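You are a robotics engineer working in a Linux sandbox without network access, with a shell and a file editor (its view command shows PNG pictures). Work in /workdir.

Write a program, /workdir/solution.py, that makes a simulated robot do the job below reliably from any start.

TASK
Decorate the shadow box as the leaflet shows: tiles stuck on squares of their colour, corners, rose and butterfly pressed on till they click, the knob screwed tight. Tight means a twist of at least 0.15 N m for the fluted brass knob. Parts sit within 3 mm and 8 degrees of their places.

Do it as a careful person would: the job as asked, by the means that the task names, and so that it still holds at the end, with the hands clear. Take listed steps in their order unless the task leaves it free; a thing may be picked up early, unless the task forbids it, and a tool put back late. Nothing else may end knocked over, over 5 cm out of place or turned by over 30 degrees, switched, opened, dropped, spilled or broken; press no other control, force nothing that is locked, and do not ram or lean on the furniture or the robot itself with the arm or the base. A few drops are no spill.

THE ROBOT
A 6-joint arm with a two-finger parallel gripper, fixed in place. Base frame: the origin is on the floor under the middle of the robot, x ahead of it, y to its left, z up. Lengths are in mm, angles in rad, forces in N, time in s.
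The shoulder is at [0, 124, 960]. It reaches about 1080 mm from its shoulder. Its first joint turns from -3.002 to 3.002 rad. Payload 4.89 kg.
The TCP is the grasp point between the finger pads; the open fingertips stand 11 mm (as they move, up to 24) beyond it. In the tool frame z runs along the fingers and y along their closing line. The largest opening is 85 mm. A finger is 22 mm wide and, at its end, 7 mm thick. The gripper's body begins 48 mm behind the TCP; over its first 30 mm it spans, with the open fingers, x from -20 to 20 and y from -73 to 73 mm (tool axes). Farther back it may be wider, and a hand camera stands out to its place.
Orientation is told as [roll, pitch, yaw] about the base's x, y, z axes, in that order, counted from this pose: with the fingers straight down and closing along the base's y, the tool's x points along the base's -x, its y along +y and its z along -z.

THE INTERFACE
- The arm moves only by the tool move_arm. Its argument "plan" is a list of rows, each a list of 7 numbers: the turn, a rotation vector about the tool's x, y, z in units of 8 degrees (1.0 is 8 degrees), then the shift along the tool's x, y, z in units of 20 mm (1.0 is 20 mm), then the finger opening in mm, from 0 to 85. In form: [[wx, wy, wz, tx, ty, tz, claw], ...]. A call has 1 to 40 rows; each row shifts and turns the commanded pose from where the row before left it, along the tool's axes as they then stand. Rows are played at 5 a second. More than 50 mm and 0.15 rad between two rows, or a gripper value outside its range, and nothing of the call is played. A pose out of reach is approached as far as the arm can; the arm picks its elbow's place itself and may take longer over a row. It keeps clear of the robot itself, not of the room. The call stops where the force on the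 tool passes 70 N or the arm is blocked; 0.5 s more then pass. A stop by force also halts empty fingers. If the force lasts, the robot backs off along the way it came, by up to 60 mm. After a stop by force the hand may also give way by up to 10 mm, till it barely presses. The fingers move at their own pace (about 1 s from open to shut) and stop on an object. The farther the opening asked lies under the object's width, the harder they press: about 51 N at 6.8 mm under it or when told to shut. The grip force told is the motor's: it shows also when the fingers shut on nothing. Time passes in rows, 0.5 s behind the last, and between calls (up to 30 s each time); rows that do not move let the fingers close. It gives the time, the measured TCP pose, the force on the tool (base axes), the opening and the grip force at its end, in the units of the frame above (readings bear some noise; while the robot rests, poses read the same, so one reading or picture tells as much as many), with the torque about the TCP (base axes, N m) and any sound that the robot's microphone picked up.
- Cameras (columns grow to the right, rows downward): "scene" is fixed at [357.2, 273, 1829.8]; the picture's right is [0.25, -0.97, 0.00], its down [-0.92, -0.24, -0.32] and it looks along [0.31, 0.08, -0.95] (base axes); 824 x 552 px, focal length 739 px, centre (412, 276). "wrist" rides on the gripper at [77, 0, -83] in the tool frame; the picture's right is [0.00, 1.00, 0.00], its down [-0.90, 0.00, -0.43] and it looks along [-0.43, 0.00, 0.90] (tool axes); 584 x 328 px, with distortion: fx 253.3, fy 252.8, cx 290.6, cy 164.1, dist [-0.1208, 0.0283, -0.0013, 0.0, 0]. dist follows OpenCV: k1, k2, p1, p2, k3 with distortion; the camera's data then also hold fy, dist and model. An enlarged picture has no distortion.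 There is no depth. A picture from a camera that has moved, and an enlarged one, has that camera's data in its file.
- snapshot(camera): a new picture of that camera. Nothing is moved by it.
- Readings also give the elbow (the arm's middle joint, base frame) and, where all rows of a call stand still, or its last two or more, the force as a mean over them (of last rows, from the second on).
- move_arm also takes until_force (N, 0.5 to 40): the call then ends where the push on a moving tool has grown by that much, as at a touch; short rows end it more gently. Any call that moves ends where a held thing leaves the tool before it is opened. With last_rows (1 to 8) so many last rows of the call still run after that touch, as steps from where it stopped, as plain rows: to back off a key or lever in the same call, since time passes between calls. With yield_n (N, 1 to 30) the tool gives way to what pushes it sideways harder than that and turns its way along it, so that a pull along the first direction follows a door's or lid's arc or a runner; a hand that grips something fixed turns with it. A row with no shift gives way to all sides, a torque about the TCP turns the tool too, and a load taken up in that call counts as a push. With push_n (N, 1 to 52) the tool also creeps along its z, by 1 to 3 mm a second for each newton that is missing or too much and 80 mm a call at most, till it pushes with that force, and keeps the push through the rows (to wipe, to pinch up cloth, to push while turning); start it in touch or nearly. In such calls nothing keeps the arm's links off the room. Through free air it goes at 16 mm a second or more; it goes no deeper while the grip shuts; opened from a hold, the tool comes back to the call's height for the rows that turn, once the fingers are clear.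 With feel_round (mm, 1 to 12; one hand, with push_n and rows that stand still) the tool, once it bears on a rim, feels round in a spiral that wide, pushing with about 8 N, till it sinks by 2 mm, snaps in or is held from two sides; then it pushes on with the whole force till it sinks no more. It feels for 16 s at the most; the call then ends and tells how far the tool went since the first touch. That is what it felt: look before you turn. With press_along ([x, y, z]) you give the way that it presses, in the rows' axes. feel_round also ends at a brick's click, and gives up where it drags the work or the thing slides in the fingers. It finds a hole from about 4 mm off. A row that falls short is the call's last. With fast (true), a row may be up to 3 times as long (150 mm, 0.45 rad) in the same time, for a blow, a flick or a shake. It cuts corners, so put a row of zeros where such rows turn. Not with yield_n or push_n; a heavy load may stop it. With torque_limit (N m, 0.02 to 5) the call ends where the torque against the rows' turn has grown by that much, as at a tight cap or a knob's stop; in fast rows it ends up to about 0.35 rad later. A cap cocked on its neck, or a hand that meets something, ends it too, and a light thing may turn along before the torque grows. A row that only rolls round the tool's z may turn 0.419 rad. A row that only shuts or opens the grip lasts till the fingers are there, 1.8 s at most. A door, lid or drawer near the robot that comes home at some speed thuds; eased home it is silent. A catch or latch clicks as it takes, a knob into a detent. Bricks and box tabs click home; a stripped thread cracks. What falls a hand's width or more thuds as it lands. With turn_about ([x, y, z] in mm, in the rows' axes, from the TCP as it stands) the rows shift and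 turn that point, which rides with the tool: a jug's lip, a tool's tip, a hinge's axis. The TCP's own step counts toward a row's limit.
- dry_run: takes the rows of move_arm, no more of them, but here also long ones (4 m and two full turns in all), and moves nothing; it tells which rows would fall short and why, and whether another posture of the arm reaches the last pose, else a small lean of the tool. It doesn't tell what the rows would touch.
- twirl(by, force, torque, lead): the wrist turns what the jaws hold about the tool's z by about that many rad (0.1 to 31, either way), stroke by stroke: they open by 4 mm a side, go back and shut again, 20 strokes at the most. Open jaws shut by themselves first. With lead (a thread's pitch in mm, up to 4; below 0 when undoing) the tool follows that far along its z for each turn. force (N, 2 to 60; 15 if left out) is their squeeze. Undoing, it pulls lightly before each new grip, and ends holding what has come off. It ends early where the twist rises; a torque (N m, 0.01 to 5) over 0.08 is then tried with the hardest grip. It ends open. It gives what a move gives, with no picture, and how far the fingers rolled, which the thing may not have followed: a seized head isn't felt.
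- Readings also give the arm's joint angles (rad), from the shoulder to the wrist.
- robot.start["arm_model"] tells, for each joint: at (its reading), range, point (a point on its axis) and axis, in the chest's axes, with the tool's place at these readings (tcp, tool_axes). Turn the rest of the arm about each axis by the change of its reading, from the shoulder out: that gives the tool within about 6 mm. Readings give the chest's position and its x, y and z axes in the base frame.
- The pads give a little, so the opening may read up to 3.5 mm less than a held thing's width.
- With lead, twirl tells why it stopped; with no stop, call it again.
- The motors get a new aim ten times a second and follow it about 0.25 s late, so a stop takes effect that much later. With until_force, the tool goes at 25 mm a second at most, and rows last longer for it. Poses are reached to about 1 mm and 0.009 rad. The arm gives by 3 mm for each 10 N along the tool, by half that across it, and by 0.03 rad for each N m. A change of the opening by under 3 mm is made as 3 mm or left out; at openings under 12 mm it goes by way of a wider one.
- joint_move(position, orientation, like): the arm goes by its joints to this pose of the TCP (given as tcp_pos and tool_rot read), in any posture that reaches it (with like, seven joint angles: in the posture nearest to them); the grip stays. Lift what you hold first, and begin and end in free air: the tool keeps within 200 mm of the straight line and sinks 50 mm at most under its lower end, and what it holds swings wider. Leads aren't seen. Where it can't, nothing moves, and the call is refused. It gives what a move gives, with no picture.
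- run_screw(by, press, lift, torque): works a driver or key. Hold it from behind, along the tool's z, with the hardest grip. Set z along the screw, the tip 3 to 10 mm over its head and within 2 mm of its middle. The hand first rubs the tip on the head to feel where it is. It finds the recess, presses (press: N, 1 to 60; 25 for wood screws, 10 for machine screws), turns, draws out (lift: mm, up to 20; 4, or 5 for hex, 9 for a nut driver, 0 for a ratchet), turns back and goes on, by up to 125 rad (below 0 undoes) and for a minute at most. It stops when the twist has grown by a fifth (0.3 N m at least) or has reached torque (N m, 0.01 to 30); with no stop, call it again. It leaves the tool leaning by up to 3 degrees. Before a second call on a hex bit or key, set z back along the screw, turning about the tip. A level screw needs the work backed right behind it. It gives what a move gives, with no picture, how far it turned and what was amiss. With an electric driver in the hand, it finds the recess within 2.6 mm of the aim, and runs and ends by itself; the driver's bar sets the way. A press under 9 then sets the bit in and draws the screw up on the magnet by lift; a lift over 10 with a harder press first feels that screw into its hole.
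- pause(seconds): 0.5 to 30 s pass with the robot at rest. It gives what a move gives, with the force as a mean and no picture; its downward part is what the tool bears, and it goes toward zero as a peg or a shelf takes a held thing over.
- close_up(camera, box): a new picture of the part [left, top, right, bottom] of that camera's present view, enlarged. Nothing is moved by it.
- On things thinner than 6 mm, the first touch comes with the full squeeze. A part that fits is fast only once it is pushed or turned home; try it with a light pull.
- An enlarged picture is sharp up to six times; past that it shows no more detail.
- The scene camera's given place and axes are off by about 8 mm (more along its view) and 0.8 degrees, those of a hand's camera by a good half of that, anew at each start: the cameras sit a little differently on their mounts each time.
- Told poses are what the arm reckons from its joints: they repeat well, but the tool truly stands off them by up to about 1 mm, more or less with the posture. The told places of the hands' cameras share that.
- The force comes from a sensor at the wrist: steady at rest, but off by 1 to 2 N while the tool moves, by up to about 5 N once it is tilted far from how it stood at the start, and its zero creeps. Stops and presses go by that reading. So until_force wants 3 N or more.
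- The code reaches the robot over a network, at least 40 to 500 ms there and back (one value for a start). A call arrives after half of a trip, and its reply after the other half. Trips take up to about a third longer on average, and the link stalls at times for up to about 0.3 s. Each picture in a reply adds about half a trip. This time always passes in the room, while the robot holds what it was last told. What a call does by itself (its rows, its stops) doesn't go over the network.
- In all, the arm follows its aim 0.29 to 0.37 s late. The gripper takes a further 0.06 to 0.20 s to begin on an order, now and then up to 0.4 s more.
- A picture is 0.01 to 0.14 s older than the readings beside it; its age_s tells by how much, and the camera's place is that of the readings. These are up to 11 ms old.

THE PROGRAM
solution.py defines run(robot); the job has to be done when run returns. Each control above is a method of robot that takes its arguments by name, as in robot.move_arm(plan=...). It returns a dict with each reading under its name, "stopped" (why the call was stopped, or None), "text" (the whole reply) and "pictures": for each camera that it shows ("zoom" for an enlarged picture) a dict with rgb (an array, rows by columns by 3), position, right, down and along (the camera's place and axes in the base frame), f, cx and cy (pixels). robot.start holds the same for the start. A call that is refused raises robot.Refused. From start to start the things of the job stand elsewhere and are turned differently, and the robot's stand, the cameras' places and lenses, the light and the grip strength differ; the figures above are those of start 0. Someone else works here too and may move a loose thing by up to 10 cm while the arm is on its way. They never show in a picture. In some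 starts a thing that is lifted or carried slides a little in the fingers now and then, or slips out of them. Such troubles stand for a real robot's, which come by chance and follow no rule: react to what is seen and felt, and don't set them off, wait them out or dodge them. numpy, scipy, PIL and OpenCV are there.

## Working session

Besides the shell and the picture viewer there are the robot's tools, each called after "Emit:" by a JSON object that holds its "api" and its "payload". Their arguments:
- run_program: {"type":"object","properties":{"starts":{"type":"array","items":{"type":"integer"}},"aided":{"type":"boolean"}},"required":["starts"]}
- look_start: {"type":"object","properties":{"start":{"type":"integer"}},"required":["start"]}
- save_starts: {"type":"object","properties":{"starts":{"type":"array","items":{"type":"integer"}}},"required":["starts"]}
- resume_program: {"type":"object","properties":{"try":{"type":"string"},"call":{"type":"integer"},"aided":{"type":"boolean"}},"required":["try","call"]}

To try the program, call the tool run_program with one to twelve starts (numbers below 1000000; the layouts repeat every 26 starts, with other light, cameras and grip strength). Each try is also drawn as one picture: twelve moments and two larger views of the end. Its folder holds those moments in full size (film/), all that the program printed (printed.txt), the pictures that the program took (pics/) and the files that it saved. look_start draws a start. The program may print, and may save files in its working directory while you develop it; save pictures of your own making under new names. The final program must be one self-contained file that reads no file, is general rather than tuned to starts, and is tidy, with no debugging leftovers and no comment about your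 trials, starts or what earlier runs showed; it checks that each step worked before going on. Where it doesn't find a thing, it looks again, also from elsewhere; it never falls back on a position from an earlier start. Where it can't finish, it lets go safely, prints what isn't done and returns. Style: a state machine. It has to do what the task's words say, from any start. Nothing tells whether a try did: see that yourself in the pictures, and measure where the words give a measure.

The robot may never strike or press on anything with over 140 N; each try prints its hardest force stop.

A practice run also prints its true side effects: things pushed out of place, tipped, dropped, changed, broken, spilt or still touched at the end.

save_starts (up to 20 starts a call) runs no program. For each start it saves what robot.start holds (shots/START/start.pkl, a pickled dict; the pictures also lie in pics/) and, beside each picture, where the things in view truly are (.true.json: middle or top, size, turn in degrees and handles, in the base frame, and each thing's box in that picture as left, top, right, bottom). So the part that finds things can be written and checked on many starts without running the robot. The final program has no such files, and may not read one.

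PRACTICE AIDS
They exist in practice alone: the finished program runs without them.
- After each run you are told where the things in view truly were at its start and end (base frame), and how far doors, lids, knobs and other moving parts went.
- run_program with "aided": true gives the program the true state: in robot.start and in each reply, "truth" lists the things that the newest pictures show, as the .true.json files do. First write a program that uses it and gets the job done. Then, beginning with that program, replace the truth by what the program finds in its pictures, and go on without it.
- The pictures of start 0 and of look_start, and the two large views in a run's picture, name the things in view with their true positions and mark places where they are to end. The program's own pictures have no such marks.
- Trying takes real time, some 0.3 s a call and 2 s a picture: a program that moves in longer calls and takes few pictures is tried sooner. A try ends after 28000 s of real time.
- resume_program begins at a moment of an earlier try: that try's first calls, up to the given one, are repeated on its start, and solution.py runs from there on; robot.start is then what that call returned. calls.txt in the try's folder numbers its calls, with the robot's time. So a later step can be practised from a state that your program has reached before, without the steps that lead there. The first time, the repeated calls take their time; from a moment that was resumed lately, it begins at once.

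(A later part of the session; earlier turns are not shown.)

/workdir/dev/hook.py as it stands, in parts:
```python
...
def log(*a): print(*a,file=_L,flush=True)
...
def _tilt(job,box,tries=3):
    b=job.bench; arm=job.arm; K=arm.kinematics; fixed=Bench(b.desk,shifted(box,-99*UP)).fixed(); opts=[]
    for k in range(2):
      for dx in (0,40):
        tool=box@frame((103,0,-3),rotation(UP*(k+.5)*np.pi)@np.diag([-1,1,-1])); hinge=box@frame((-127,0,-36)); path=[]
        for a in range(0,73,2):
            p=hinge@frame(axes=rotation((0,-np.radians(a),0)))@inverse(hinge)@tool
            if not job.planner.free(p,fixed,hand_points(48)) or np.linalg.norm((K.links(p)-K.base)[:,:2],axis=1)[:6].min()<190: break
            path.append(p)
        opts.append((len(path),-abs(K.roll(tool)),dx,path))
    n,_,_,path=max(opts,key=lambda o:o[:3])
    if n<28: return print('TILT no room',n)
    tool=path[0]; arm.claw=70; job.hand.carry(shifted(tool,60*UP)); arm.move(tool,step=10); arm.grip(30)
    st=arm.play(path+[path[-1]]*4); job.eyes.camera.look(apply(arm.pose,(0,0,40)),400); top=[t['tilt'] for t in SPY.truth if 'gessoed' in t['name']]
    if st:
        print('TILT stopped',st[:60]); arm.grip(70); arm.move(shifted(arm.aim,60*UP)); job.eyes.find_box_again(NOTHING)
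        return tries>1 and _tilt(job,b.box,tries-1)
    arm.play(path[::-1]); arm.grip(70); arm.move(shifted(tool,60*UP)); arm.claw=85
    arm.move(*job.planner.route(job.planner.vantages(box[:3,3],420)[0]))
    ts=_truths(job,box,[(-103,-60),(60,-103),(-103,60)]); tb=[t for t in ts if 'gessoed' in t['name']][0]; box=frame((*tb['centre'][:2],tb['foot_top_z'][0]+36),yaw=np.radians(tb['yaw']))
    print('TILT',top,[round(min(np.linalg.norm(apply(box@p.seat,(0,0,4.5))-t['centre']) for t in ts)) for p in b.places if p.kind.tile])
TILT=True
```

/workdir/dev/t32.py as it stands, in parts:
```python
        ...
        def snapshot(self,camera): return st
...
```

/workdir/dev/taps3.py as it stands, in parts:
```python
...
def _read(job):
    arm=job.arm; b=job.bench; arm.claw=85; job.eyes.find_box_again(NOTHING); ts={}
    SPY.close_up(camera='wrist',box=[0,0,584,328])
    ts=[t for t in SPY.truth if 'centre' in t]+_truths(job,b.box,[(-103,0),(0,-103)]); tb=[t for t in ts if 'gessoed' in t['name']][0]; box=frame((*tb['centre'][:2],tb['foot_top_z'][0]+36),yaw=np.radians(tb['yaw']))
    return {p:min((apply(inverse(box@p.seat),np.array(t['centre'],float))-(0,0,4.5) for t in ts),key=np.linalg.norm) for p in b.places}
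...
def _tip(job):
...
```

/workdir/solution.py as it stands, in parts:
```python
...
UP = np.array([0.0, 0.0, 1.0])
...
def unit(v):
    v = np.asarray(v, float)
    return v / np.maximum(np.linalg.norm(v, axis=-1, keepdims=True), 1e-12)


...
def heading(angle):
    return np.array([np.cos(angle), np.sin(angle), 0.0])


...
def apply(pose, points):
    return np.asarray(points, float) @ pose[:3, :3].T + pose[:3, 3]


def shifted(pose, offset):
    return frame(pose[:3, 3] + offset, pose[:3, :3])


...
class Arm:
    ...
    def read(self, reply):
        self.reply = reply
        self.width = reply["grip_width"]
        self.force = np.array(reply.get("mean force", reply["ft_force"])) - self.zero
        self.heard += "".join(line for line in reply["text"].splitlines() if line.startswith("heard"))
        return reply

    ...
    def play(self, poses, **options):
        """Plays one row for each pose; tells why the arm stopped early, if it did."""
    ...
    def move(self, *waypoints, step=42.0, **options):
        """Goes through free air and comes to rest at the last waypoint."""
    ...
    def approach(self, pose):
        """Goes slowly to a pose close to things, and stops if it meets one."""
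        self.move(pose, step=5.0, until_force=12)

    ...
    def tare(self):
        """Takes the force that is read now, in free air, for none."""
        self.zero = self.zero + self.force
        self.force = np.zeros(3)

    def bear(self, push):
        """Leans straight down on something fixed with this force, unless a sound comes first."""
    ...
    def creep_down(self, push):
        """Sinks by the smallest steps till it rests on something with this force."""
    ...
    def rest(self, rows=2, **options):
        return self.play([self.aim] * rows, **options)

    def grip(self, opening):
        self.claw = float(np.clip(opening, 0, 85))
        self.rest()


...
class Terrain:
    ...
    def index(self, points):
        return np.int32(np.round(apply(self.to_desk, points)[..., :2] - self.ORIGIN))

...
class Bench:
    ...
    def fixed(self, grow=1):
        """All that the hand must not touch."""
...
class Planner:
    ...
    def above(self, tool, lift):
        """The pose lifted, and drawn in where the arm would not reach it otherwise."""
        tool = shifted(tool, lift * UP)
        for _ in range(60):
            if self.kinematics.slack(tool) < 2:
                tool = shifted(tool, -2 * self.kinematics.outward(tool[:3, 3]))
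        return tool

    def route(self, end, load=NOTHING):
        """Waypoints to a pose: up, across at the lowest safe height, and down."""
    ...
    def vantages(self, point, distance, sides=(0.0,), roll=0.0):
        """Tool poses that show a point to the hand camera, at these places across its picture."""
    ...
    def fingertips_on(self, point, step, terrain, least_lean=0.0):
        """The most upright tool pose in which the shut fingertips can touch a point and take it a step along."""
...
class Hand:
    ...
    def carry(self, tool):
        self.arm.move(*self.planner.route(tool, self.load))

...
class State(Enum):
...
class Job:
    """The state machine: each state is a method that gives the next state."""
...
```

```bash
cd /workdir && for s in 063_start325 063_start331 063_start338; do echo == $s; grep -v 'fit\[\|locate\[' runs/$s/log.txt | sed -n '/^real/,$p' | head -22 | cut -c1-200; grep ' dab ' runs/$s/log.txt | head -10;  grep  'LOCATE\|put_on\|bear\|press_on\|!!\|grasp' runs/$s/log.txt | cut -c1-110 | awk '/LOCATE/{printf "\n"} {gsub(/ +/," "); printf "%s |",$0}'; echo; grep 'locate\[' runs/$s/log.txt | cut -c1-80; done
```

```text
== 063_start325
real 2086.503269433975 {'snapshot': 0.9438018798828125, 'move_arm': 1924.2460451126099, 'close_up': 66.86077737808228} cpu 57.676458453
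   #1474 move_arm {} z862.2 F [1.2, -1.1, -1.4] M [0.11, 0.04, 0.09] w 30.4 stopped in row 15: the held thing left the tool; the commanded pose is now the measured one
SLIPPED
   #1485 move_arm {} z945.4 F [2.54, -2.43, -10.66] M [0.24, -0.51, 0.39] w 47.9 heard: thud, thud
TAP placed 0 0 d 0 
TAP placed 1 0 d 1 
TAP placed 2 0 d 1 
TAP placed 3 0 d 0 
TAP placed 4 1 d 30 
TAP placed 5 0 d 0 
TAP placed 6 0 d 1 
TAP placed 7 0 d 1 
TAP placed 8 0 d 1 
TAP placed 9 1 d 13 
  DAB #1657 
   dab [2.21 2.75 2.62 2.53 2.22 2.2  2.79 2.92] lean 11 roll 0.0 #1846
  DAB #1846 
   dab [2.27 2.26 2.4  2.83 2.6  2.45 2.43 2.05] lean 11 roll 0.0 #2049
  DAB #2049 
   dab [2.82 3.11 1.06] lean 11 roll 0.0 #2112
  DAB #2112 
   dab [2.75 2.26 2.58 3.09 2.4  2.38 2.82 2.78] lean 11 roll 0.0 #2314
   dab [1.29] lean 11 roll 0.0 #585
   dab [1.15] lean 11 roll 0.0 #611
   dab [2.41 2.53 2.22 2.28 2.54 3.27 3.3  2.01] lean 11 roll 0.0 #813
   dab [2.07 2.06 2.55 1.53] lean 11 roll 0.0 #905
   dab [1.7] lean 11 roll 0.0 #931
   dab [2.95 2.67 2.5  2.45 2.64 2.81 2.44 2.93] lean 11 roll 0.0 #1135
   dab [2.67 2.67 2.46 2.17 2.59 2.48 2.91 2.06] lean 11 roll 0.0 #1347
   dab [2.04 1.59] lean 11 roll 0.0 #1394
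   dab [2.28 1.83] lean 11 roll 0.0 #1437
   dab [1.29] lean 11 roll 0.0 #1462

LOCATE #27 pink tile | grasp open 31.0 lean 0 tooltilt 0 roll -0.2 slack 247 | put_on [-0.25 0.06 0.61] F [-0.66 1. 5.05] | bear 12.0 [-2.07 0.69 10.31] z 798.2 | bear 4.0 [ 0.01 -0.09 3.08] z 798.3 | press_on 0.12 |
LOCATE #72 pink tile | grasp open 31.0 lean 0 tooltilt 0 roll 0.6 slack 231 | put_on [ 0.43 -0.16 0.45] F [-0.85 0.36 5.17] | bear 12.0 [-3.11 -0.71 11.65] z 798.0 | bear 4.0 [-0.37 -0.01 3.17] z 798.1 | press_on -0.09 |
LOCATE #122 teal tile | grasp open 31.0 lean 0 tooltilt 0 roll -0.2 slack 209 | put_on [ 0.25 -0.49 0.12] F [-0.49 -0.08 4.75] | bear 12.0 [ 0.81 0.37 11.49] z 798.1 | bear 4.0 [-0.22 -0.14 2.76] z 798.1 | press_on -0.06 |
LOCATE #174 pink tile | grasp open 31.0 lean 25 tooltilt 9 roll -0.9 slack 45 |
LOCATE #192 pink tile | grasp open 31.0 lean 0 tooltilt 0 roll 0.1 slack 230 | put_on [ 0.14 0.35 -0.29] F [-1.2 0.09 4.9 ] | bear 12.0 [-1.89 0.99 10.72] z 798.0 | bear 4.0 [ 1.45 -0.38 4.71] z 798.0 | press_on -0.12 |
LOCATE #241 teal tile | grasp open 31.0 lean 0 tooltilt 0 roll -0.1 slack 159 | put_on [-0.09 -0.02 0.67] F [-1.31 0.33 4.87] | bear 12.0 [-2.1 1.07 10.26] z 798.0 | bear 4.0 [-0.1 0.5 3.59] z 798.1 | press_on -0.09 |
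LOCATE #289 teal tile | grasp open 31.0 lean 0 tooltilt 0 roll -1.0 slack 132 | put_on [-0.21 0.48 0.31] F [-0.9 0.52 4.84] | bear 12.0 [-2.55 0.66 10.21] z 798.2 | bear 4.0 [ 0.11 -0.14 2.91] z 798.1 | press_on 0.00 |
LOCATE #339 pink tile | grasp open 31.0 lean 0 tooltilt 23 roll -0.9 slack 383 | put_on [ 0.33 -0.09 0.61] F [-0.55 0.45 5.84] | bear 12.0 [-2.61 2.15 12.08] z 798.0 | bear 4.0 [-0.46 -0.08 3.26] z 798.2 | press_on 0.02 |
LOCATE #385 teal tile | grasp open 31.0 lean 0 tooltilt 0 roll -0.1 slack 81 | put_on [-0.17 0.53 0.07] F [-0.89 0.83 4.8 ] | bear 12.0 [-2.13 0.56 10.88] z 798.0 | bear 4.0 [ 0.35 -0.77 2.71] z 798.1 | press_on -0.02 |
LOCATE #440 teal tile | grasp open 31.0 lean 15 tooltilt 12 roll 0.4 slack 14 |
LOCATE #457 teal tile | grasp open 31.0 lean 0 tooltilt 0 roll -0.0 slack 185 | put_on [-0.4 0.38 0.33] F [-0.69 0.22 4.99] | bear 12.0 [-3.01 0.51 10.63] z 798.4 | bear 4.0 [-0.21 0.16 3.26] z 798.1 | press_on -0.00 |
LOCATE #511 pink tile | grasp open 31.0 lean 0 tooltilt 0 roll -0.3 slack 265 | put_on [ 0.19 -0.18 -0.6 ] F [-1.37 1.52 6.69] | bear 12.0 [-2.13 0.37 10.23] z 798.3 | bear 4.0 [-0.24 -0.25 2.68] z 798.3 | press_on 0.13 |
   locate[0] #31 pink tile agree 1.00 [ 659.8 -322.4  738.5] yaw 62 tilt 0.0 | t
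   locate[9] #76 pink tile agree 0.97 [ 597.9 -443.1  738.2] yaw 5 tilt 0.0 | tr
   locate[18] #126 teal tile agree 1.00 [ 719.1 -287.   737.8] yaw 64 tilt 0.0 |
   locate[27] #178 pink tile agree 0.97 [ 832.7 -352.2  735.7] yaw 23 tilt 25.0 
   locate[29] #196 pink tile agree 0.93 [ 664.6 -348.3  738.5] yaw 45 tilt 0.0 |
   locate[38] #245 teal tile agree 0.99 [ 714.9 -401.8  738.3] yaw 53 tilt 0.0 |
   locate[47] #293 teal tile agree 0.99 [ 791.3 -310.9  738.2] yaw 26 tilt 0.0 |
   locate[56] #343 pink tile agree 0.99 [ 538.4 -412.8  734.2] yaw 81 tilt 22.8 
   locate[65] #389 teal tile agree 0.99 [ 807.1 -396.2  738.1] yaw 59 tilt 0.0 |
   locate[74] #444 teal tile agree 0.92 [ 820.8 -482.9  735.2] yaw 24 tilt 24.3 
   locate[76] #461 teal tile agree 0.99 [ 664.1 -431.3  738.1] yaw 45 tilt 0.0 |
   locate[85] #515 pink tile agree 1.00 [ 603.  -382.   738.3] yaw 60 tilt 0.0 |
== 063_start331
real 1966.67737698555 {'snapshot': 0.6764640808105469, 'move_arm': 1800.9069402217865, 'close_up': 64.21224904060364} cpu 55.812667656
TAP placed 0 0 d 0 
TAP placed 1 0 d 0 
TAP placed 2 0 d 0 
TAP placed 3 0 d 0 
TAP placed 4 0 d 1 
TAP placed 5 0 d 1 
TAP placed 6 0 d 0 
TAP placed 7 0 d 1 
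TAP placed 8 0 d 0 
TAP placed 9 1 d 8 
  DAB #1497 
   dab [1.73] lean 11 roll 0.0 #1524
  DAB #1524 
   dab [1.24] lean 11 roll 0.0 #1550
  DAB #1550 
   dab [1.62] lean 11 roll 0.0 #1574
  DAB #1574 
   dab [1.41] lean 11 roll 0.0 #1597
  DAB #1597 
   dab [2.7  2.43 2.27 1.07] lean 11 roll 0.0 #1686
  DAB #1686 
   dab [1.34] lean 11 roll 0.0 #586
   dab [2.21 2.   3.48 1.16] lean 11 roll 0.0 #671
   dab [2.08 1.99] lean 11 roll 0.0 #721
   dab [1.28] lean 11 roll 0.0 #749
   dab [2.45 2.09 1.63] lean 11 roll 0.0 #823
   dab [2.18 2.42 2.94 2.6  2.1  3.56 2.08 2.54] lean 11 roll 0.0 #1039
   dab [1.6] lean 11 roll 0.0 #1071
   dab [2.52 2.19 2.34 1.05] lean 11 roll 0.0 #1164
   dab [2.49 1.4 ] lean 11 roll 0.0 #1209
   dab [2.29 2.39 2.03 1.96] lean 11 roll 0.0 #1292

LOCATE #27 pink tile | grasp open 31.0 lean 0 tooltilt 0 roll 0.6 slack 558 | put_on [ 0.22 -0.08 0.35] F [-0.71 -1.22 6.2 ] | bear 12.0 [-1.46 -1.08 10.36] z 798.6 | bear 4.0 [ 0.16 -0.27 2.82] z 798.6 | press_on -0.26 |
LOCATE #77 pink tile | grasp open 31.0 lean 0 tooltilt 0 roll -0.2 slack 435 | put_on [ 0.25 -0.03 -0.55] F [-1.6 -0.6 5.98] | bear 12.0 [-2.95 -0.51 12.57] z 798.6 | bear 4.0 [ 0.36 -0.4 3.01] z 798.7 | press_on -0.13 |
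LOCATE #131 teal tile | grasp open 31.0 lean 0 tooltilt 0 roll -0.4 slack 403 | put_on [-0.67 -0.27 3.33] F [-0.59 0.49 5.53] | bear 12.0 [-2.21 -1.04 10.74] z 798.6 | bear 4.0 [-0.39 0.64 3.01] z 798.4 | press_on -0.45 |
LOCATE #186 teal tile | grasp open 31.0 lean 0 tooltilt 0 roll 0.0 slack 317 | put_on [ 0.15 -0.12 0.49] F [-1.33 0.6 5.24] | bear 12.0 [-2.26 -1.9 10.52] z 798.4 | bear 4.0 [-1.05 -0.18 2.7 ] z 798.6 | press_on -0.26 |
LOCATE #230 teal tile | grasp open 31.0 lean 0 tooltilt 0 roll 0.5 slack 329 | put_on [0.13 0.42 0.25] F [-1.83 0.4 4.66] | bear 12.0 [-2.07 -1.55 10.14] z 798.6 | bear 4.0 [-0.5 -0.06 4.53] z 798.7 | press_on -0.11 |
LOCATE #282 pink tile | grasp open 31.0 lean 0 tooltilt 0 roll -0.4 slack 443 | put_on [ 0.25 -0.21 3.62] F [-0.89 -0.67 5.3 ] | put_on [-0.3 0.25 -0.18] F [-0.43 -0.93 5.2 ] | bear 12.0 [-0.33 -1.36 12.06] z 798.5 | bear 4.0 [ 0.17 -0.23 3.65] z 798.6 | press_on -0.28 |
LOCATE #352 pink tile | grasp open 31.0 lean 0 tooltilt 0 roll 0.1 slack 579 | put_on [ 0.05 0.02 -0.13] F [-0.89 -0.74 4.67] | bear 12.0 [-1.98 -1.27 10.54] z 798.6 | bear 4.0 [-0.26 -0.76 2.69] z 798.4 | press_on -0.44 |
LOCATE #402 teal tile | grasp open 31.0 lean 10 tooltilt 10 roll -0.6 slack 315 | put_on [ 0.13 -1.07 -0.35] F [-0.17 -0.21 4.58] | bear 12.0 [-1.74 -1.56 11.75] z 798.4 | bear 4.0 [ 0.33 -1.26 4.83] z 798.5 | press_on -0.31 |
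LOCATE #455 teal tile | grasp open 31.0 lean 0 tooltilt 0 roll 0.1 slack 321 | put_on [0.07 0.13 0.27] F [-1.33 -1.23 6.54] | bear 12.0 [-2.88 -1.38 10.13] z 798.5 | bear 4.0 [-0.26 -0.05 2.83] z 798.5 | press_on -0.31 |
LOCATE #508 pink tile | grasp open 31.0 lean 0 tooltilt 0 roll 0.0 slack 477 | put_on [ 0.11 -0.18 0.11] F [-1.01 -0.81 4.6 ] | bear 12.0 [-2.37 -1.2 11.98] z 798.3 | bear 4.0 [-0.39 -0.96 5.25] z 798.4 | press_on -0.42 |
   locate[0] #31 pink tile agree 0.97 [424.3 103.9 738.9] yaw 52 tilt 0.0 | trut
   locate[9] #81 pink tile agree 0.97 [538.2 136.1 739.3] yaw 12 tilt 0.0 | trut
   locate[18] #135 teal tile agree 0.99 [549.6 198.9 738.6] yaw 30 tilt 0.0 | tr
   locate[27] #190 teal tile agree 0.99 [641.5 193.9 739. ] yaw 3 tilt 0.0 | tru
   locate[36] #234 teal tile agree 1.00 [647.6 126.  739. ] yaw 62 tilt 0.0 | tr
   locate[45] #286 pink tile agree 1.00 [548.4  35.7 739. ] yaw 11 tilt 0.0 | tr
   locate[58] #356 pink tile agree 0.98 [384.3 157.1 730.2] yaw 87 tilt 0.0 | tr
   locate[67] #406 teal tile agree 0.99 [700.5 139.3 729.9] yaw 34 tilt 0.0 | tr
   locate[76] #459 teal tile agree 1.00 [665.6  56.9 738.8] yaw 79 tilt 0.0 | tr
   locate[85] #512 pink tile agree 0.91 [467.6 206.7 738.6] yaw 8 tilt 0.0 | tru
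== 063_start338
real 2035.5711476802826 {'snapshot': 0.8461229801177979, 'move_arm': 1877.2813816070557, 'close_up': 70.61530494689941} cpu 42.076057067
TAP placed 0 0 d 1 
TAP placed 1 0 d 1 
TAP placed 2 0 d 1 
TAP placed 3 0 d 1 
TAP placed 4 0 d 1 
TAP placed 5 1 d 30 
TAP placed 6 0 d 1 
TAP placed 7 0 d 1 
TAP placed 8 0 d 1 
TAP placed 9 0 d 0 
  DAB #1604 
   dab [2.59 2.52 2.66 2.52 2.21 2.33 2.44 2.32] lean 11 roll 0.0 #1800
  DAB #1800 
   dab [1.6] lean 11 roll 0.0 #1826
  DAB #1826 
   dab [1.81] lean 11 roll -0.0 #1851
  DAB #1851 
   dab [2.39 2.34 2.52 2.62 1.05] lean 11 roll -0.0 #1972
  DAB #1972 
   dab [2.19 2.41 2.13 2.13 3.01 2.37 2.58 2.39] lean 11 roll 0.0 #2185
  DAB #2185 
   dab [2.38 2.47 2.62 2.58 2.42 2.56 2.19 2.27] lean 11 roll 0.0 #774
   dab [2.55 1.87] lean 11 roll 0.0 #820
   dab [2.45 2.86 2.48 1.95] lean 11 roll 0.0 #916
   dab [1.53] lean 11 roll 0.0 #944
   dab [2.37 1.51] lean 11 roll 0.0 #991
   dab [2.85 1.08] lean 11 roll 0.0 #1038
   dab [2.66 2.33 2.69 2.55 2.4  2.32 2.83 2.43] lean 11 roll -0.0 #1236
   dab [2.   2.3  2.68 1.41] lean 11 roll -0.0 #1324
   dab [2.09 1.81] lean 11 roll 0.0 #1371
   dab [1.89] lean 11 roll 0.0 #1399

LOCATE #27 pink tile | grasp open 31.0 lean 0 tooltilt 0 roll -0.3 slack 378 | put_on [-0.11 -0.35 0.78] F [-0.71 0.03 4.8 ] | bear 12.0 [-0.22 -1.27 12. ] z 798.1 | bear 4.0 [ 0.2 -0.02 3.47] z 798.2 | press_on -0.43 |
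LOCATE #78 pink tile | grasp open 31.0 lean 0 tooltilt 0 roll -0.7 slack 193 | put_on [ 0.34 -0.15 0.67] F [-0.75 -0.72 4.9 ] | bear 12.0 [-2.15 -0.98 10.14] z 798.1 | bear 4.0 [-0.32 -0.4 3.13] z 798.2 | press_on -0.47 |
LOCATE #128 pink tile | grasp open 31.0 lean 0 tooltilt 0 roll -0.3 slack 193 | put_on [0.69 0.17 0.67] F [-1.47 -0.68 5.58] | bear 12.0 [-2.18 -1.1 11.16] z 798.3 | bear 4.0 [-0.42 -0.14 3.07] z 798.4 | press_on -0.24 |
LOCATE #180 teal tile | grasp open 31.0 lean 0 tooltilt 0 roll -0.8 slack 377 | put_on [ 0.42 -0.12 0.67] F [-1.66 -0.69 5.84] | bear 12.0 [-2.72 -1.49 10.78] z 798.3 | bear 4.0 [-0.07 -0.07 2.81] z 798.4 | press_on -0.28 |
LOCATE #231 teal tile | grasp open 31.0 lean 0 tooltilt 0 roll -0.5 slack 196 | put_on [-0.06 -0.04 0.54] F [-1.42 -1.01 6.35] | bear 12.0 [ 0.44 -0.63 10.35] z 798.3 | bear 4.0 [-0.27 0.06 3.08] z 798.3 | press_on -0.35 |
LOCATE #279 teal tile | grasp open 31.0 lean 0 tooltilt 0 roll 0.5 slack 312 | put_on [ 0.14 0.21 -1.06] F [-1.59 -0.8 6.56] | bear 12.0 [-2.22 -1.52 10.52] z 798.3 | bear 4.0 [0.01 0.28 3.14] z 798.2 | press_on -0.43 |
LOCATE #329 teal tile | grasp open 31.0 lean 0 tooltilt 0 roll 0.3 slack 289 | put_on [0.69 0.41 1.04] F [-0.81 -0.31 4.56] | bear 12.0 [-2.91 -1.61 12.09] z 798.4 | bear 4.0 [-0.27 0.32 3.02] z 798.5 | press_on -0.15 |
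LOCATE #379 pink tile | grasp open 31.0 lean 40 tooltilt 40 roll -1.0 slack 126 |
LOCATE #396 pink tile | grasp open 31.0 lean 0 tooltilt 0 roll -0.1 slack 321 | put_on [ 0.02 -0.11 0.35] F [-0.96 -0.8 4.56] | bear 12.0 [-0.16 -0.85 10.84] z 798.3 | bear 4.0 [0.25 0.01 3.01] z 798.2 | press_on -0.45 |
LOCATE #452 pink tile | grasp open 31.0 lean 0 tooltilt 0 roll -0.6 slack 179 | put_on [-0.45 -0.35 1.63] F [-1.19 -1.02 4.55] | bear 12.0 [-2.45 -1.61 12.08] z 798.0 | bear 4.0 [0.2 0.24 3.13] z 798.4 | press_on -0.27 |
LOCATE #503 teal tile | grasp open 31.0 lean 20 tooltilt 25 roll -0.3 slack 337 |
LOCATE #523 teal tile | grasp open 31.0 lean 0 tooltilt 0 roll -0.1 slack 335 | put_on [ 0.38 -0.3 0.54] F [-0.89 -0.32 4.73] | bear 12.0 [-2.67 -1.14 10.14] z 798.3 | bear 4.0 [ 0.03 -0.05 2.85] z 798.4 | press_on -0.22 |
   locate[0] #31 pink tile agree 1.00 [612.8  11.2 739.1] yaw 5 tilt 0.0 | truth
   locate[9] #82 pink tile agree 1.00 [786.7 111.5 739. ] yaw 36 tilt 0.0 | trut
   locate[18] #132 pink tile agree 1.00 [777.5 155.7 738.9] yaw 21 tilt 0.0 | tr
   locate[27] #184 teal tile agree 0.99 [609.7  68.  738.9] yaw 37 tilt 0.0 | tr
   locate[36] #235 teal tile agree 1.00 [788.3  68.6 738.9] yaw 21 tilt 0.0 | tr
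   locate[45] #283 teal tile agree 1.00 [672.1  83.8 738.9] yaw 56 tilt 0.0 | tr
   locate[54] #333 teal tile agree 0.98 [676.9 170.1 738.7] yaw 75 tilt 0.0 | tr
   locate[63] #383 pink tile agree 1.00 [766.7 -43.7 730.2] yaw 60 tilt 0.0 | tr
   locate[65] #400 pink tile agree 1.00 [662.8 -89.1 730.2] yaw 75 tilt 0.0 | tr
   locate[74] #456 pink tile agree 0.99 [808.5 -13.6 738.9] yaw 21 tilt 0.0 | tr
   locate[83] #507 teal tile agree 0.89 [534.3  58.4 730.6] yaw 14 tilt 5.0 | tr
   locate[85] #527 teal tile agree 0.99 [652.8  55.1 739. ] yaw -0 tilt 0.0 | tr
```

```bash
cd /workdir && python - <<'E'
import glob,numpy as np,collections
for f in sorted(glob.glob('runs/06[0-3]*/log.txt')):
    out=[];cur=[];sl='';prev=False
    for l in list(open(f))+['x']:
        if l.startswith('TAP '): cur.append(l.split()); prev=True; continue
        if prev: out.append(sl+'%d/%d'%(sum(w[3]=='1' for w in cur),len(cur))); cur=[]; sl=''; prev=False
        if 'left the tool' in l and out is not None and 'w 3' in l: sl+='S%s:'%l.split('row ')[1].split(':')[0]
    print(f.split('/')[1],' '.join(out),sl)
for f in sorted(glob.glob('runs/063*/log.txt')):
    print(f.split('/')[1][-3:],' '.join(l.split()[7] for l in open(f) if l.startswith('TAP ') and 'peak' in l))
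E
grep -h 'TILT' runs/0[3-5]*/printed.txt | wc -l; grep 'TILT' runs/0[3-5]*/printed.txt | cut -c6-110
```

```text
060_start325  
060_start331  
060_start333  
061_start324 0/10 S15:3/10 0/7 0/7 0/7 0/7 0/7 0/7 0/7 0/7 0/7 0/7 0/7 1/7 0/6 0/6 0/6 0/6 0/6 S14:0/6 0/6 0/6 S8:0/6 
061_start325 0/10 0/10 0/10 0/10 0/10 0/10 0/10 0/10 0/10 0/10 0/10 0/10 0/10 0/10 2/10 0/8 0/8 
061_start328 0/10 0/10 0/10 S7:0/10 0/10 0/10 0/10 0/10 0/10 0/10 0/10 0/10 0/10 0/10 0/10 0/10 0/10 
061_start329 0/10 0/10 0/10 0/10 0/10 0/10 0/10 0/10 0/10 0/10 0/10 0/10 0/10 0/10 0/10 0/10 1/10 0/9 
061_start330 0/10 0/10 0/10 0/10 0/10 0/10 S25:1/10 0/9 0/9 0/9 1/9 1/8 0/7 0/7 0/7 0/7 0/7 0/7 0/7 0/7 0/7 
061_start331 0/10 0/10 0/10 1/10 0/9 S10:0/9 0/9 0/9 0/9 0/9 0/9 0/9 S8:0/9 0/9 0/9 S7:0/9 0/9 0/9 0/9 
061_start332 0/10 0/10 0/10 0/10 0/10 0/10 0/10 0/10 0/10 0/10 0/10 0/10 0/10 0/10 0/10 0/10 
061_start333 0/10 0/10 0/10 0/10 0/10 0/10 0/10 1/10 0/9 1/9 0/8 0/8 0/8 0/8 0/8 0/8 0/8 0/8 0/8 
061_start334 0/10 0/10 0/10 0/10 0/10 0/10 1/10 0/9 0/9 0/9 0/9 0/9 0/9 0/9 0/9 0/9 0/9 0/9 0/9 
061_start338 0/10 0/10 0/10 0/10 0/10 0/10 0/10 0/10 0/10 S14:1/10 0/9 0/9 0/9 0/9 0/9 0/9 0/9 
062_start324 0/10 S18:
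062_start325 0/10 0/10 0/10 0/10 0/10 0/10 0/10 0/10 0/10 0/10 0/10 
062_start328 0/10 0/10 0/10 0/10 0/10 0/10 0/10 0/10 0/10 0/10 
062_start329 1/10 0/9 0/9 0/9 0/9 0/9 0/9 0/9 0/9 0/9 0/9 
062_start330 0/10 0/10 0/10 0/10 0/10 0/10 0/10 0/10 0/10 0/10 0/10 0/10 
062_start331 0/10 0/10 0/10 0/10 0/10 0/10 0/10 0/10 0/10 0/10 0/10 0/10 0/10 
062_start332 1/10 0/9 0/9 0/9 0/9 0/9 0/9 0/9 0/9 0/9 0/9 0/9 
062_start333 1/10 0/9 0/9 0/9 0/9 0/9 0/9 0/9 0/9 0/9 0/9 0/9 0/9 0/9 
062_start334 0/10 0/10 0/10 0/10 0/10 0/10 0/10 0/10 0/10 0/10 
062_start338 2/10 0/8 S8:0/8 0/8 0/8 0/8 0/8 0/8 1/8 0/7 0/7 0/7 
063_start325 S15:2/10 1/8 S21:1/7 
063_start328 0/10 
063_start329 0/10 2/10 0/8 
063_start330 0/10 0/10 1/10 
063_start331 1/10 0/9 
063_start332 0/10 1/10 0/9 
063_start333 0/10 1/10 1/8 2/7 
063_start334 0/10 0/10 
063_start338 1/10 
063_start339 0/10 0/10 
325 6.8 2.6 4.8 1.9 3.1 3.1 4.4 5.9 2.4 0.6 2.8 -0.0 2.5 3.7 1.8
328 
329 1.7 0.6 2.7 0.4 3.5 1.7 5.8 4.3 6.2 0.3 2.9 2.5 0.5 2.3 2.8 6.5 6.2 5.7
330 -0.0 5.5 7.3 5.8 6.5 3.1 3.1 5.6 4.0 1.8 4.1 3.3 3.2 2.7 0.0 2.9 5.8 2.5 3.4 2.6
331 0.4 3.6 4.8 2.6 1.8 2.3 2.4 1.2 0.7
332 2.3 2.0 0.4 0.5 0.8 5.0 3.6 4.0 2.3 5.6 4.9 0.4 3.5 2.5 4.6 2.8 4.4 6.3 3.2
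333 3.4 2.3 4.9 2.2 3.0 1.9 0.6 0.8 0.3 1.6 5.7 6.2 3.3 2.1 2.5 6.8 6.4 0.9 6.5 0.4 3.4 4.8 2.6 6.3 6.1
334 5.2 3.4 5.9 4.7 3.3 4.1 5.3 3.8 1.5 1.5
338 
339 2.3 2.6 4.3 0.8 0.5 0.4 0.6 0.9 0.4 0.4
52
033_start142/printed.txt:TILT tip[4.8/0.8]:1>1 shove[16.0/5.8]:1>29 side:1>28 tip[7.3/1.9]:1>1 down[4.7/1
033_start169/printed.txt:TILT tip[5.5/1.1]:1>2 shove[15.1/3.5]:1>29 side:1>1 tip[7.1/1.4]:1>1 down[4.7/1.
033_start175/printed.txt:TILT tip[5.7/0.9]:1>1 shove[17.3/6.5]:1>1 side:1>30 tip[8.5/2.1]:1>1 down[4.9/1.
033_start195/printed.txt:TILT tip[5.5/1.0]:1>4 shove[15.2/3.0]:2>62 side:1>33 tip[7.9/1.7]:2>8 down[6.4/1
033_start201/printed.txt:TILT tip[5.4/0.4]:1>1 shove[15.1/5.9]:1>30 side:1>29 tip[8.1/1.7]:1>1 down[5.6/3
034_start142/printed.txt:TILT shove[16.8/5.9]:1>1 gripped:1>1 shove[17.6/5.6]:1>1 gripped:1>1 shove[15.0/
034_start169/printed.txt:TILT shove[15.8/3.9]:1>2 gripped:1>1 shove[15.2/3.9]:1>1 gripped:1>2 shove[14.2/
034_start175/printed.txt:TILT shove[17.9/3.7]:1>1 gripped:1>1 shove[17.8/7.3]:2>1 gripped:1>2 shove[19.6/
034_start201/printed.txt:TILT shove[17.6/8.6]:1>1 gripped:2>1 shove[18.6/5.9]:1>1 gripped:1>1 shove[19.1/
035_start181/printed.txt:TILT [1, 1, 1, 1, 2, 1, 2, 2, 1, 1]
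035_start185/printed.txt:TILT [1, 1, 1, 1, 1, 2, 1, 1, 2, 1]
035_start187/printed.txt:TILT [13, 2, 0, 0, 0, 0, 0, 0, 11, 1]
035_start189/printed.txt:TILT [1, 1, 1, 1, 1, 1, 1, 1, 1, 2]
035_start190/printed.txt:TILT [3, 2, 2, 1, 1, 2, 2, 2, 1, 2]
036_start187/printed.txt:TILT [2.4/0.8]:0>0 [4.8/0.4]:1>0 [2.6/0.5]:1>1 [6.9/1.9]:1>1 [2.8/0.2]:2>2 [5.1/
036_start213/printed.txt:TILT [2.8/0.5]:0>1 [4.5/0.8]:0>1 [2.3/0.3]:0>0 [8.5/1.4]:0>0 [2.5/0.0]:0>0 [5.0/
036_start220/printed.txt:TILT [2.8/0.3]:1>1 [5.0/0.9]:1>1 [1.6/0.1]:1>1 [7.6/2.1]:1>30 [2.8/0.4]:1>1 [5.3
036_start221/printed.txt:TILT [2.9/0.9]:1>1 [4.7/0.8]:1>1 [2.5/0.1]:1>1 [7.3/2.4]:1>2 [2.4/1.0]:1>1 [5.2/
036_start227/printed.txt:TILT [2.3/0.3]:2>2 [5.2/1.4]:1>1 [2.6/0.7]:1>2 [7.9/1.6]:1>1 [2.8/0.3]:2>2 [5.5/
036_start239/printed.txt:TILT [2.4/0.6]:1>1 [4.3/1.0]:1>1 [1.5/0.2]:1>1 [5.1/0.8]:2>2 [2.3/0.5]:1>1 [4.4/
038_start182/printed.txt:TILT stopped stopped in row 7: the held thing left the tool; the commande
040_start184/printed.txt:TILT [72] [1, 1, 1, 1, 1, 1, 9, 1, 2, 1]
040_start187/printed.txt:TILT [66] [1, 0, 2, 1, 1, 0, 1, 0, 0, 1]
040_start260/printed.txt:TILT [62] [1, 1, 1, 1, 1, 1, 1, 9, 1, 1]
040_start263/printed.txt:TILT [70] [1, 1, 1, 1, 1, 1, 8, 1, 1, 1]
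040_start271/printed.txt:TILT [58] [1, 1, 1, 1, 2, 1, 7, 1, 1, 1]
040_start273/printed.txt:TILT [73] [1, 1, 3, 1, 1, 1, 2, 1, 1, 2]
040_start275/printed.txt:TILT [54] [1, 2, 1, 2, 2, 2, 1, 1, 1, 2]
040_start276/printed.txt:TILT [72] [2, 1, 1, 1, 29, 2, 1, 1, 1, 1]
040_start277/printed.txt:TILT [72] [29, 2, 1, 1, 1, 1, 1, 1, 1, 1]
046_start1001/printed.txt:TILT [72] [1, 1, 1, 2, 2, 1, 2, 1, 1, 1]
046_start1033/printed.txt:TILT [72] [1, 2, 2, 2, 1, 2, 1, 1, 1, 1]
046_start1068/printed.txt:TILT [72] [1, 1, 1, 2, 2, 2, 1, 1, 1, 1]
046_start260/printed.txt:TILT [62] [2, 2, 1, 2, 1, 1, 1, 2, 2, 2]
046_start261/printed.txt:TILT [72] [1, 2, 2, 1, 1, 1, 1, 1, 1, 1]
046_start278/printed.txt:TILT stopped stopped in row 7: the held thing left the tool; the commande
046_start278/printed.txt:TILT [66] [1, 2, 1, 2, 1, 1, 1, 1, 2, 1]
046_start279/printed.txt:TILT [73] [1, 1, 1, 1, 1, 1, 2, 1, 1, 1]
046_start280/printed.txt:TILT [66] [1, 1, 1, 1, 1, 1, 1, 1, 1, 2]
046_start281/printed.txt:TILT [72] [1, 1, 1, 1, 29, 1, 1, 1, 1, 1]
046_start282/printed.txt:TILT [66] [1, 1, 1, 1, 1, 1, 1, 1, 1, 1]
059_start323/printed.txt:TILT [58] [1, 1, 1, 1, 2, 1, 1, 1, 1, 1]
059_start324/printed.txt:TILT [72] [1, 2, 1, 1, 1, 1, 1, 1, 1, 2]
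059_start325/printed.txt:TILT [73] [1, 29, 1, 1, 1, 1, 1, 1, 1, 1]
059_start327/printed.txt:TILT [54] [1, 2, 1, 1, 1, 1, 1, 1, 2, 1]
059_start328/printed.txt:TILT [72] [2, 1, 1, 1, 1, 1, 1, 1, 2, 1]
059_start329/printed.txt:TILT [72] [1, 1, 2, 1, 1, 1, 1, 1, 1, 1]
059_start330/printed.txt:TILT [66] [1, 1, 1, 1, 2, 1, 1, 1, 1, 1]
059_start331/printed.txt:TILT [72] [1, 1, 1, 1, 1, 1, 1, 1, 1, 8]
059_start332/printed.txt:TILT [66] [2, 1, 1, 1, 1, 1, 1, 2, 1, 2]
059_start333/printed.txt:TILT [72] [2, 1, 1, 1, 1, 2, 1, 2, 1, 1]
059_start334/printed.txt:TILT [66] [1, 1, 1, 1, 2, 2, 2, 1, 2, 1]
```

```bash
cd /workdir && cat > dev/taps4.py <<'E'

CAP=3300; TILT=False
_survey=Job.survey
def _s(j):
    r=_survey(j); b=j.bench
    b.places=b.places[:10]; j.unreviewed=[]
    return r
Job.survey=_s
_save=lambda j:None
def _nodab(j): j.undabbed=[]; return State.CHOOSE
Job.dab=_nodab
def _nopress(j): j.arm.move(j.planner.above(j.arm.aim,20),step=5.0); j.arm.grip(70); return State.CHECK
Job.press=_nopress
def _over(job,p,off,lean=0.2):
    b=job.bench; return job.planner.fingertips_on(apply(b.box@p.seat,off*(1,1,0)+11.5*UP),np.zeros(6),b.fixed(),lean)
def _dab(job,tool):
    arm=job.arm; arm.approach(tool); arm.rest(4); arm.tare(); arm.creep_down(1.0); F=arm.force[2]; arm.play([shifted(arm.aim,8*UP)]*3); return F
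def _rub(job,p,off,tool,f,s):
    arm=job.arm; b=job.bench; d=-off*(1,1,0) if np.linalg.norm(off[:2])>0.7 else heading(np.random.rand()*6.28); w=b.box[:3,:3]@unit(d)
    arm.approach(tool); arm.rest(3); arm.tare(); arm.bear(f); arm.rest(3); a=arm.aim
    arm.play([shifted(a,s*w+0.15*f*UP)]*3); F=arm.force; arm.play([shifted(a,s*w+(0.3*f+5)*UP)]*3)
    return F
def _score(job):
    b=job.bench; arm=job.arm; alive=[p for p in b.places if p.done]; notes={p:('gripped','') for p in alive}; rng=np.random.default_rng(int(abs(b.box[0,3])*1000)); d0=_read(job)
    while len(alive)>=2:
        sl=0
        for k in range(3):
            if _tip(job): break
            log('SLIPPED'); _read(job); sl=1
        d=_read(job); moved={p:np.linalg.norm(d[p]-d0[p]) for p in alive}
        for p in alive: log('TAP','slip'*sl+notes[p][0],b.places.index(p),int(moved[p]>4.2),'d %.0f'%moved[p],notes[p][1])
        alive=[p for p in alive if moved[p]<=4.2 and np.linalg.norm(d[p])<4.5]
        if time.time()-_T0>CAP-400: break
        arm.grip(0)
        for p in alive:
            f,s,dab=rng.choice([8,16]),rng.choice([1.0,2.0]),rng.random()<0.6; tool=_over(job,p,d[p],0.0); job.hand.carry(shifted(tool,12*UP))
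            F=_rub(job,p,d[p],tool,f,s); G=_dab(job,tool) if dab else 0; arm.move(shifted(tool,12*UP))
            notes[p]=('rub%d_%d'%(f,s)+'+dab'*dab,'lat %.1f Fz %.1f G %.1f'%(np.hypot(*F[:2]),F[2],G))
        d0=d
E
sed -n '/^def _read/,/^def _loosen/p' dev/taps3.py | grep -v '^def _loosen' >> dev/taps4.py; sed -n '/^def _tip/,$p' dev/taps3.py >> dev/taps4.py
python - <<'E'
s=open('/workdir/dev/taps4.py').read()
s=s.replace("tb=[t for t in ts if 'gessoed' in t['name']][0];","tb=([t for t in ts if 'gessoed' in t['name']] or [t for t in _whole(job) if 'gessoed' in t['name']])[0];")
s+='''
def _whole(job):
    job.arm.move(*job.planner.route(job.planner.vantages(job.bench.box[:3,3],520)[0])); SPY.snapshot(camera='wrist'); a=list(SPY.truth); SPY.snapshot(camera='scene'); return [t for t in a+list(SPY.truth) if 'centre' in t]
'''
open('/workdir/dev/taps4.py','w').write(s)
E
grep -h -A12 Traceback runs/063*/log.txt | grep Error | sort | uniq -c
cat src/*.py dev/hook.py dev/taps4.py > solution.py && python -m py_compile solution.py && echo ok
```

```text
      3     if time.time()-_T0>CAP: raise RuntimeError('real time cap')
      2 IndexError: list index out of range
      3 RuntimeError: real time cap
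ok
```

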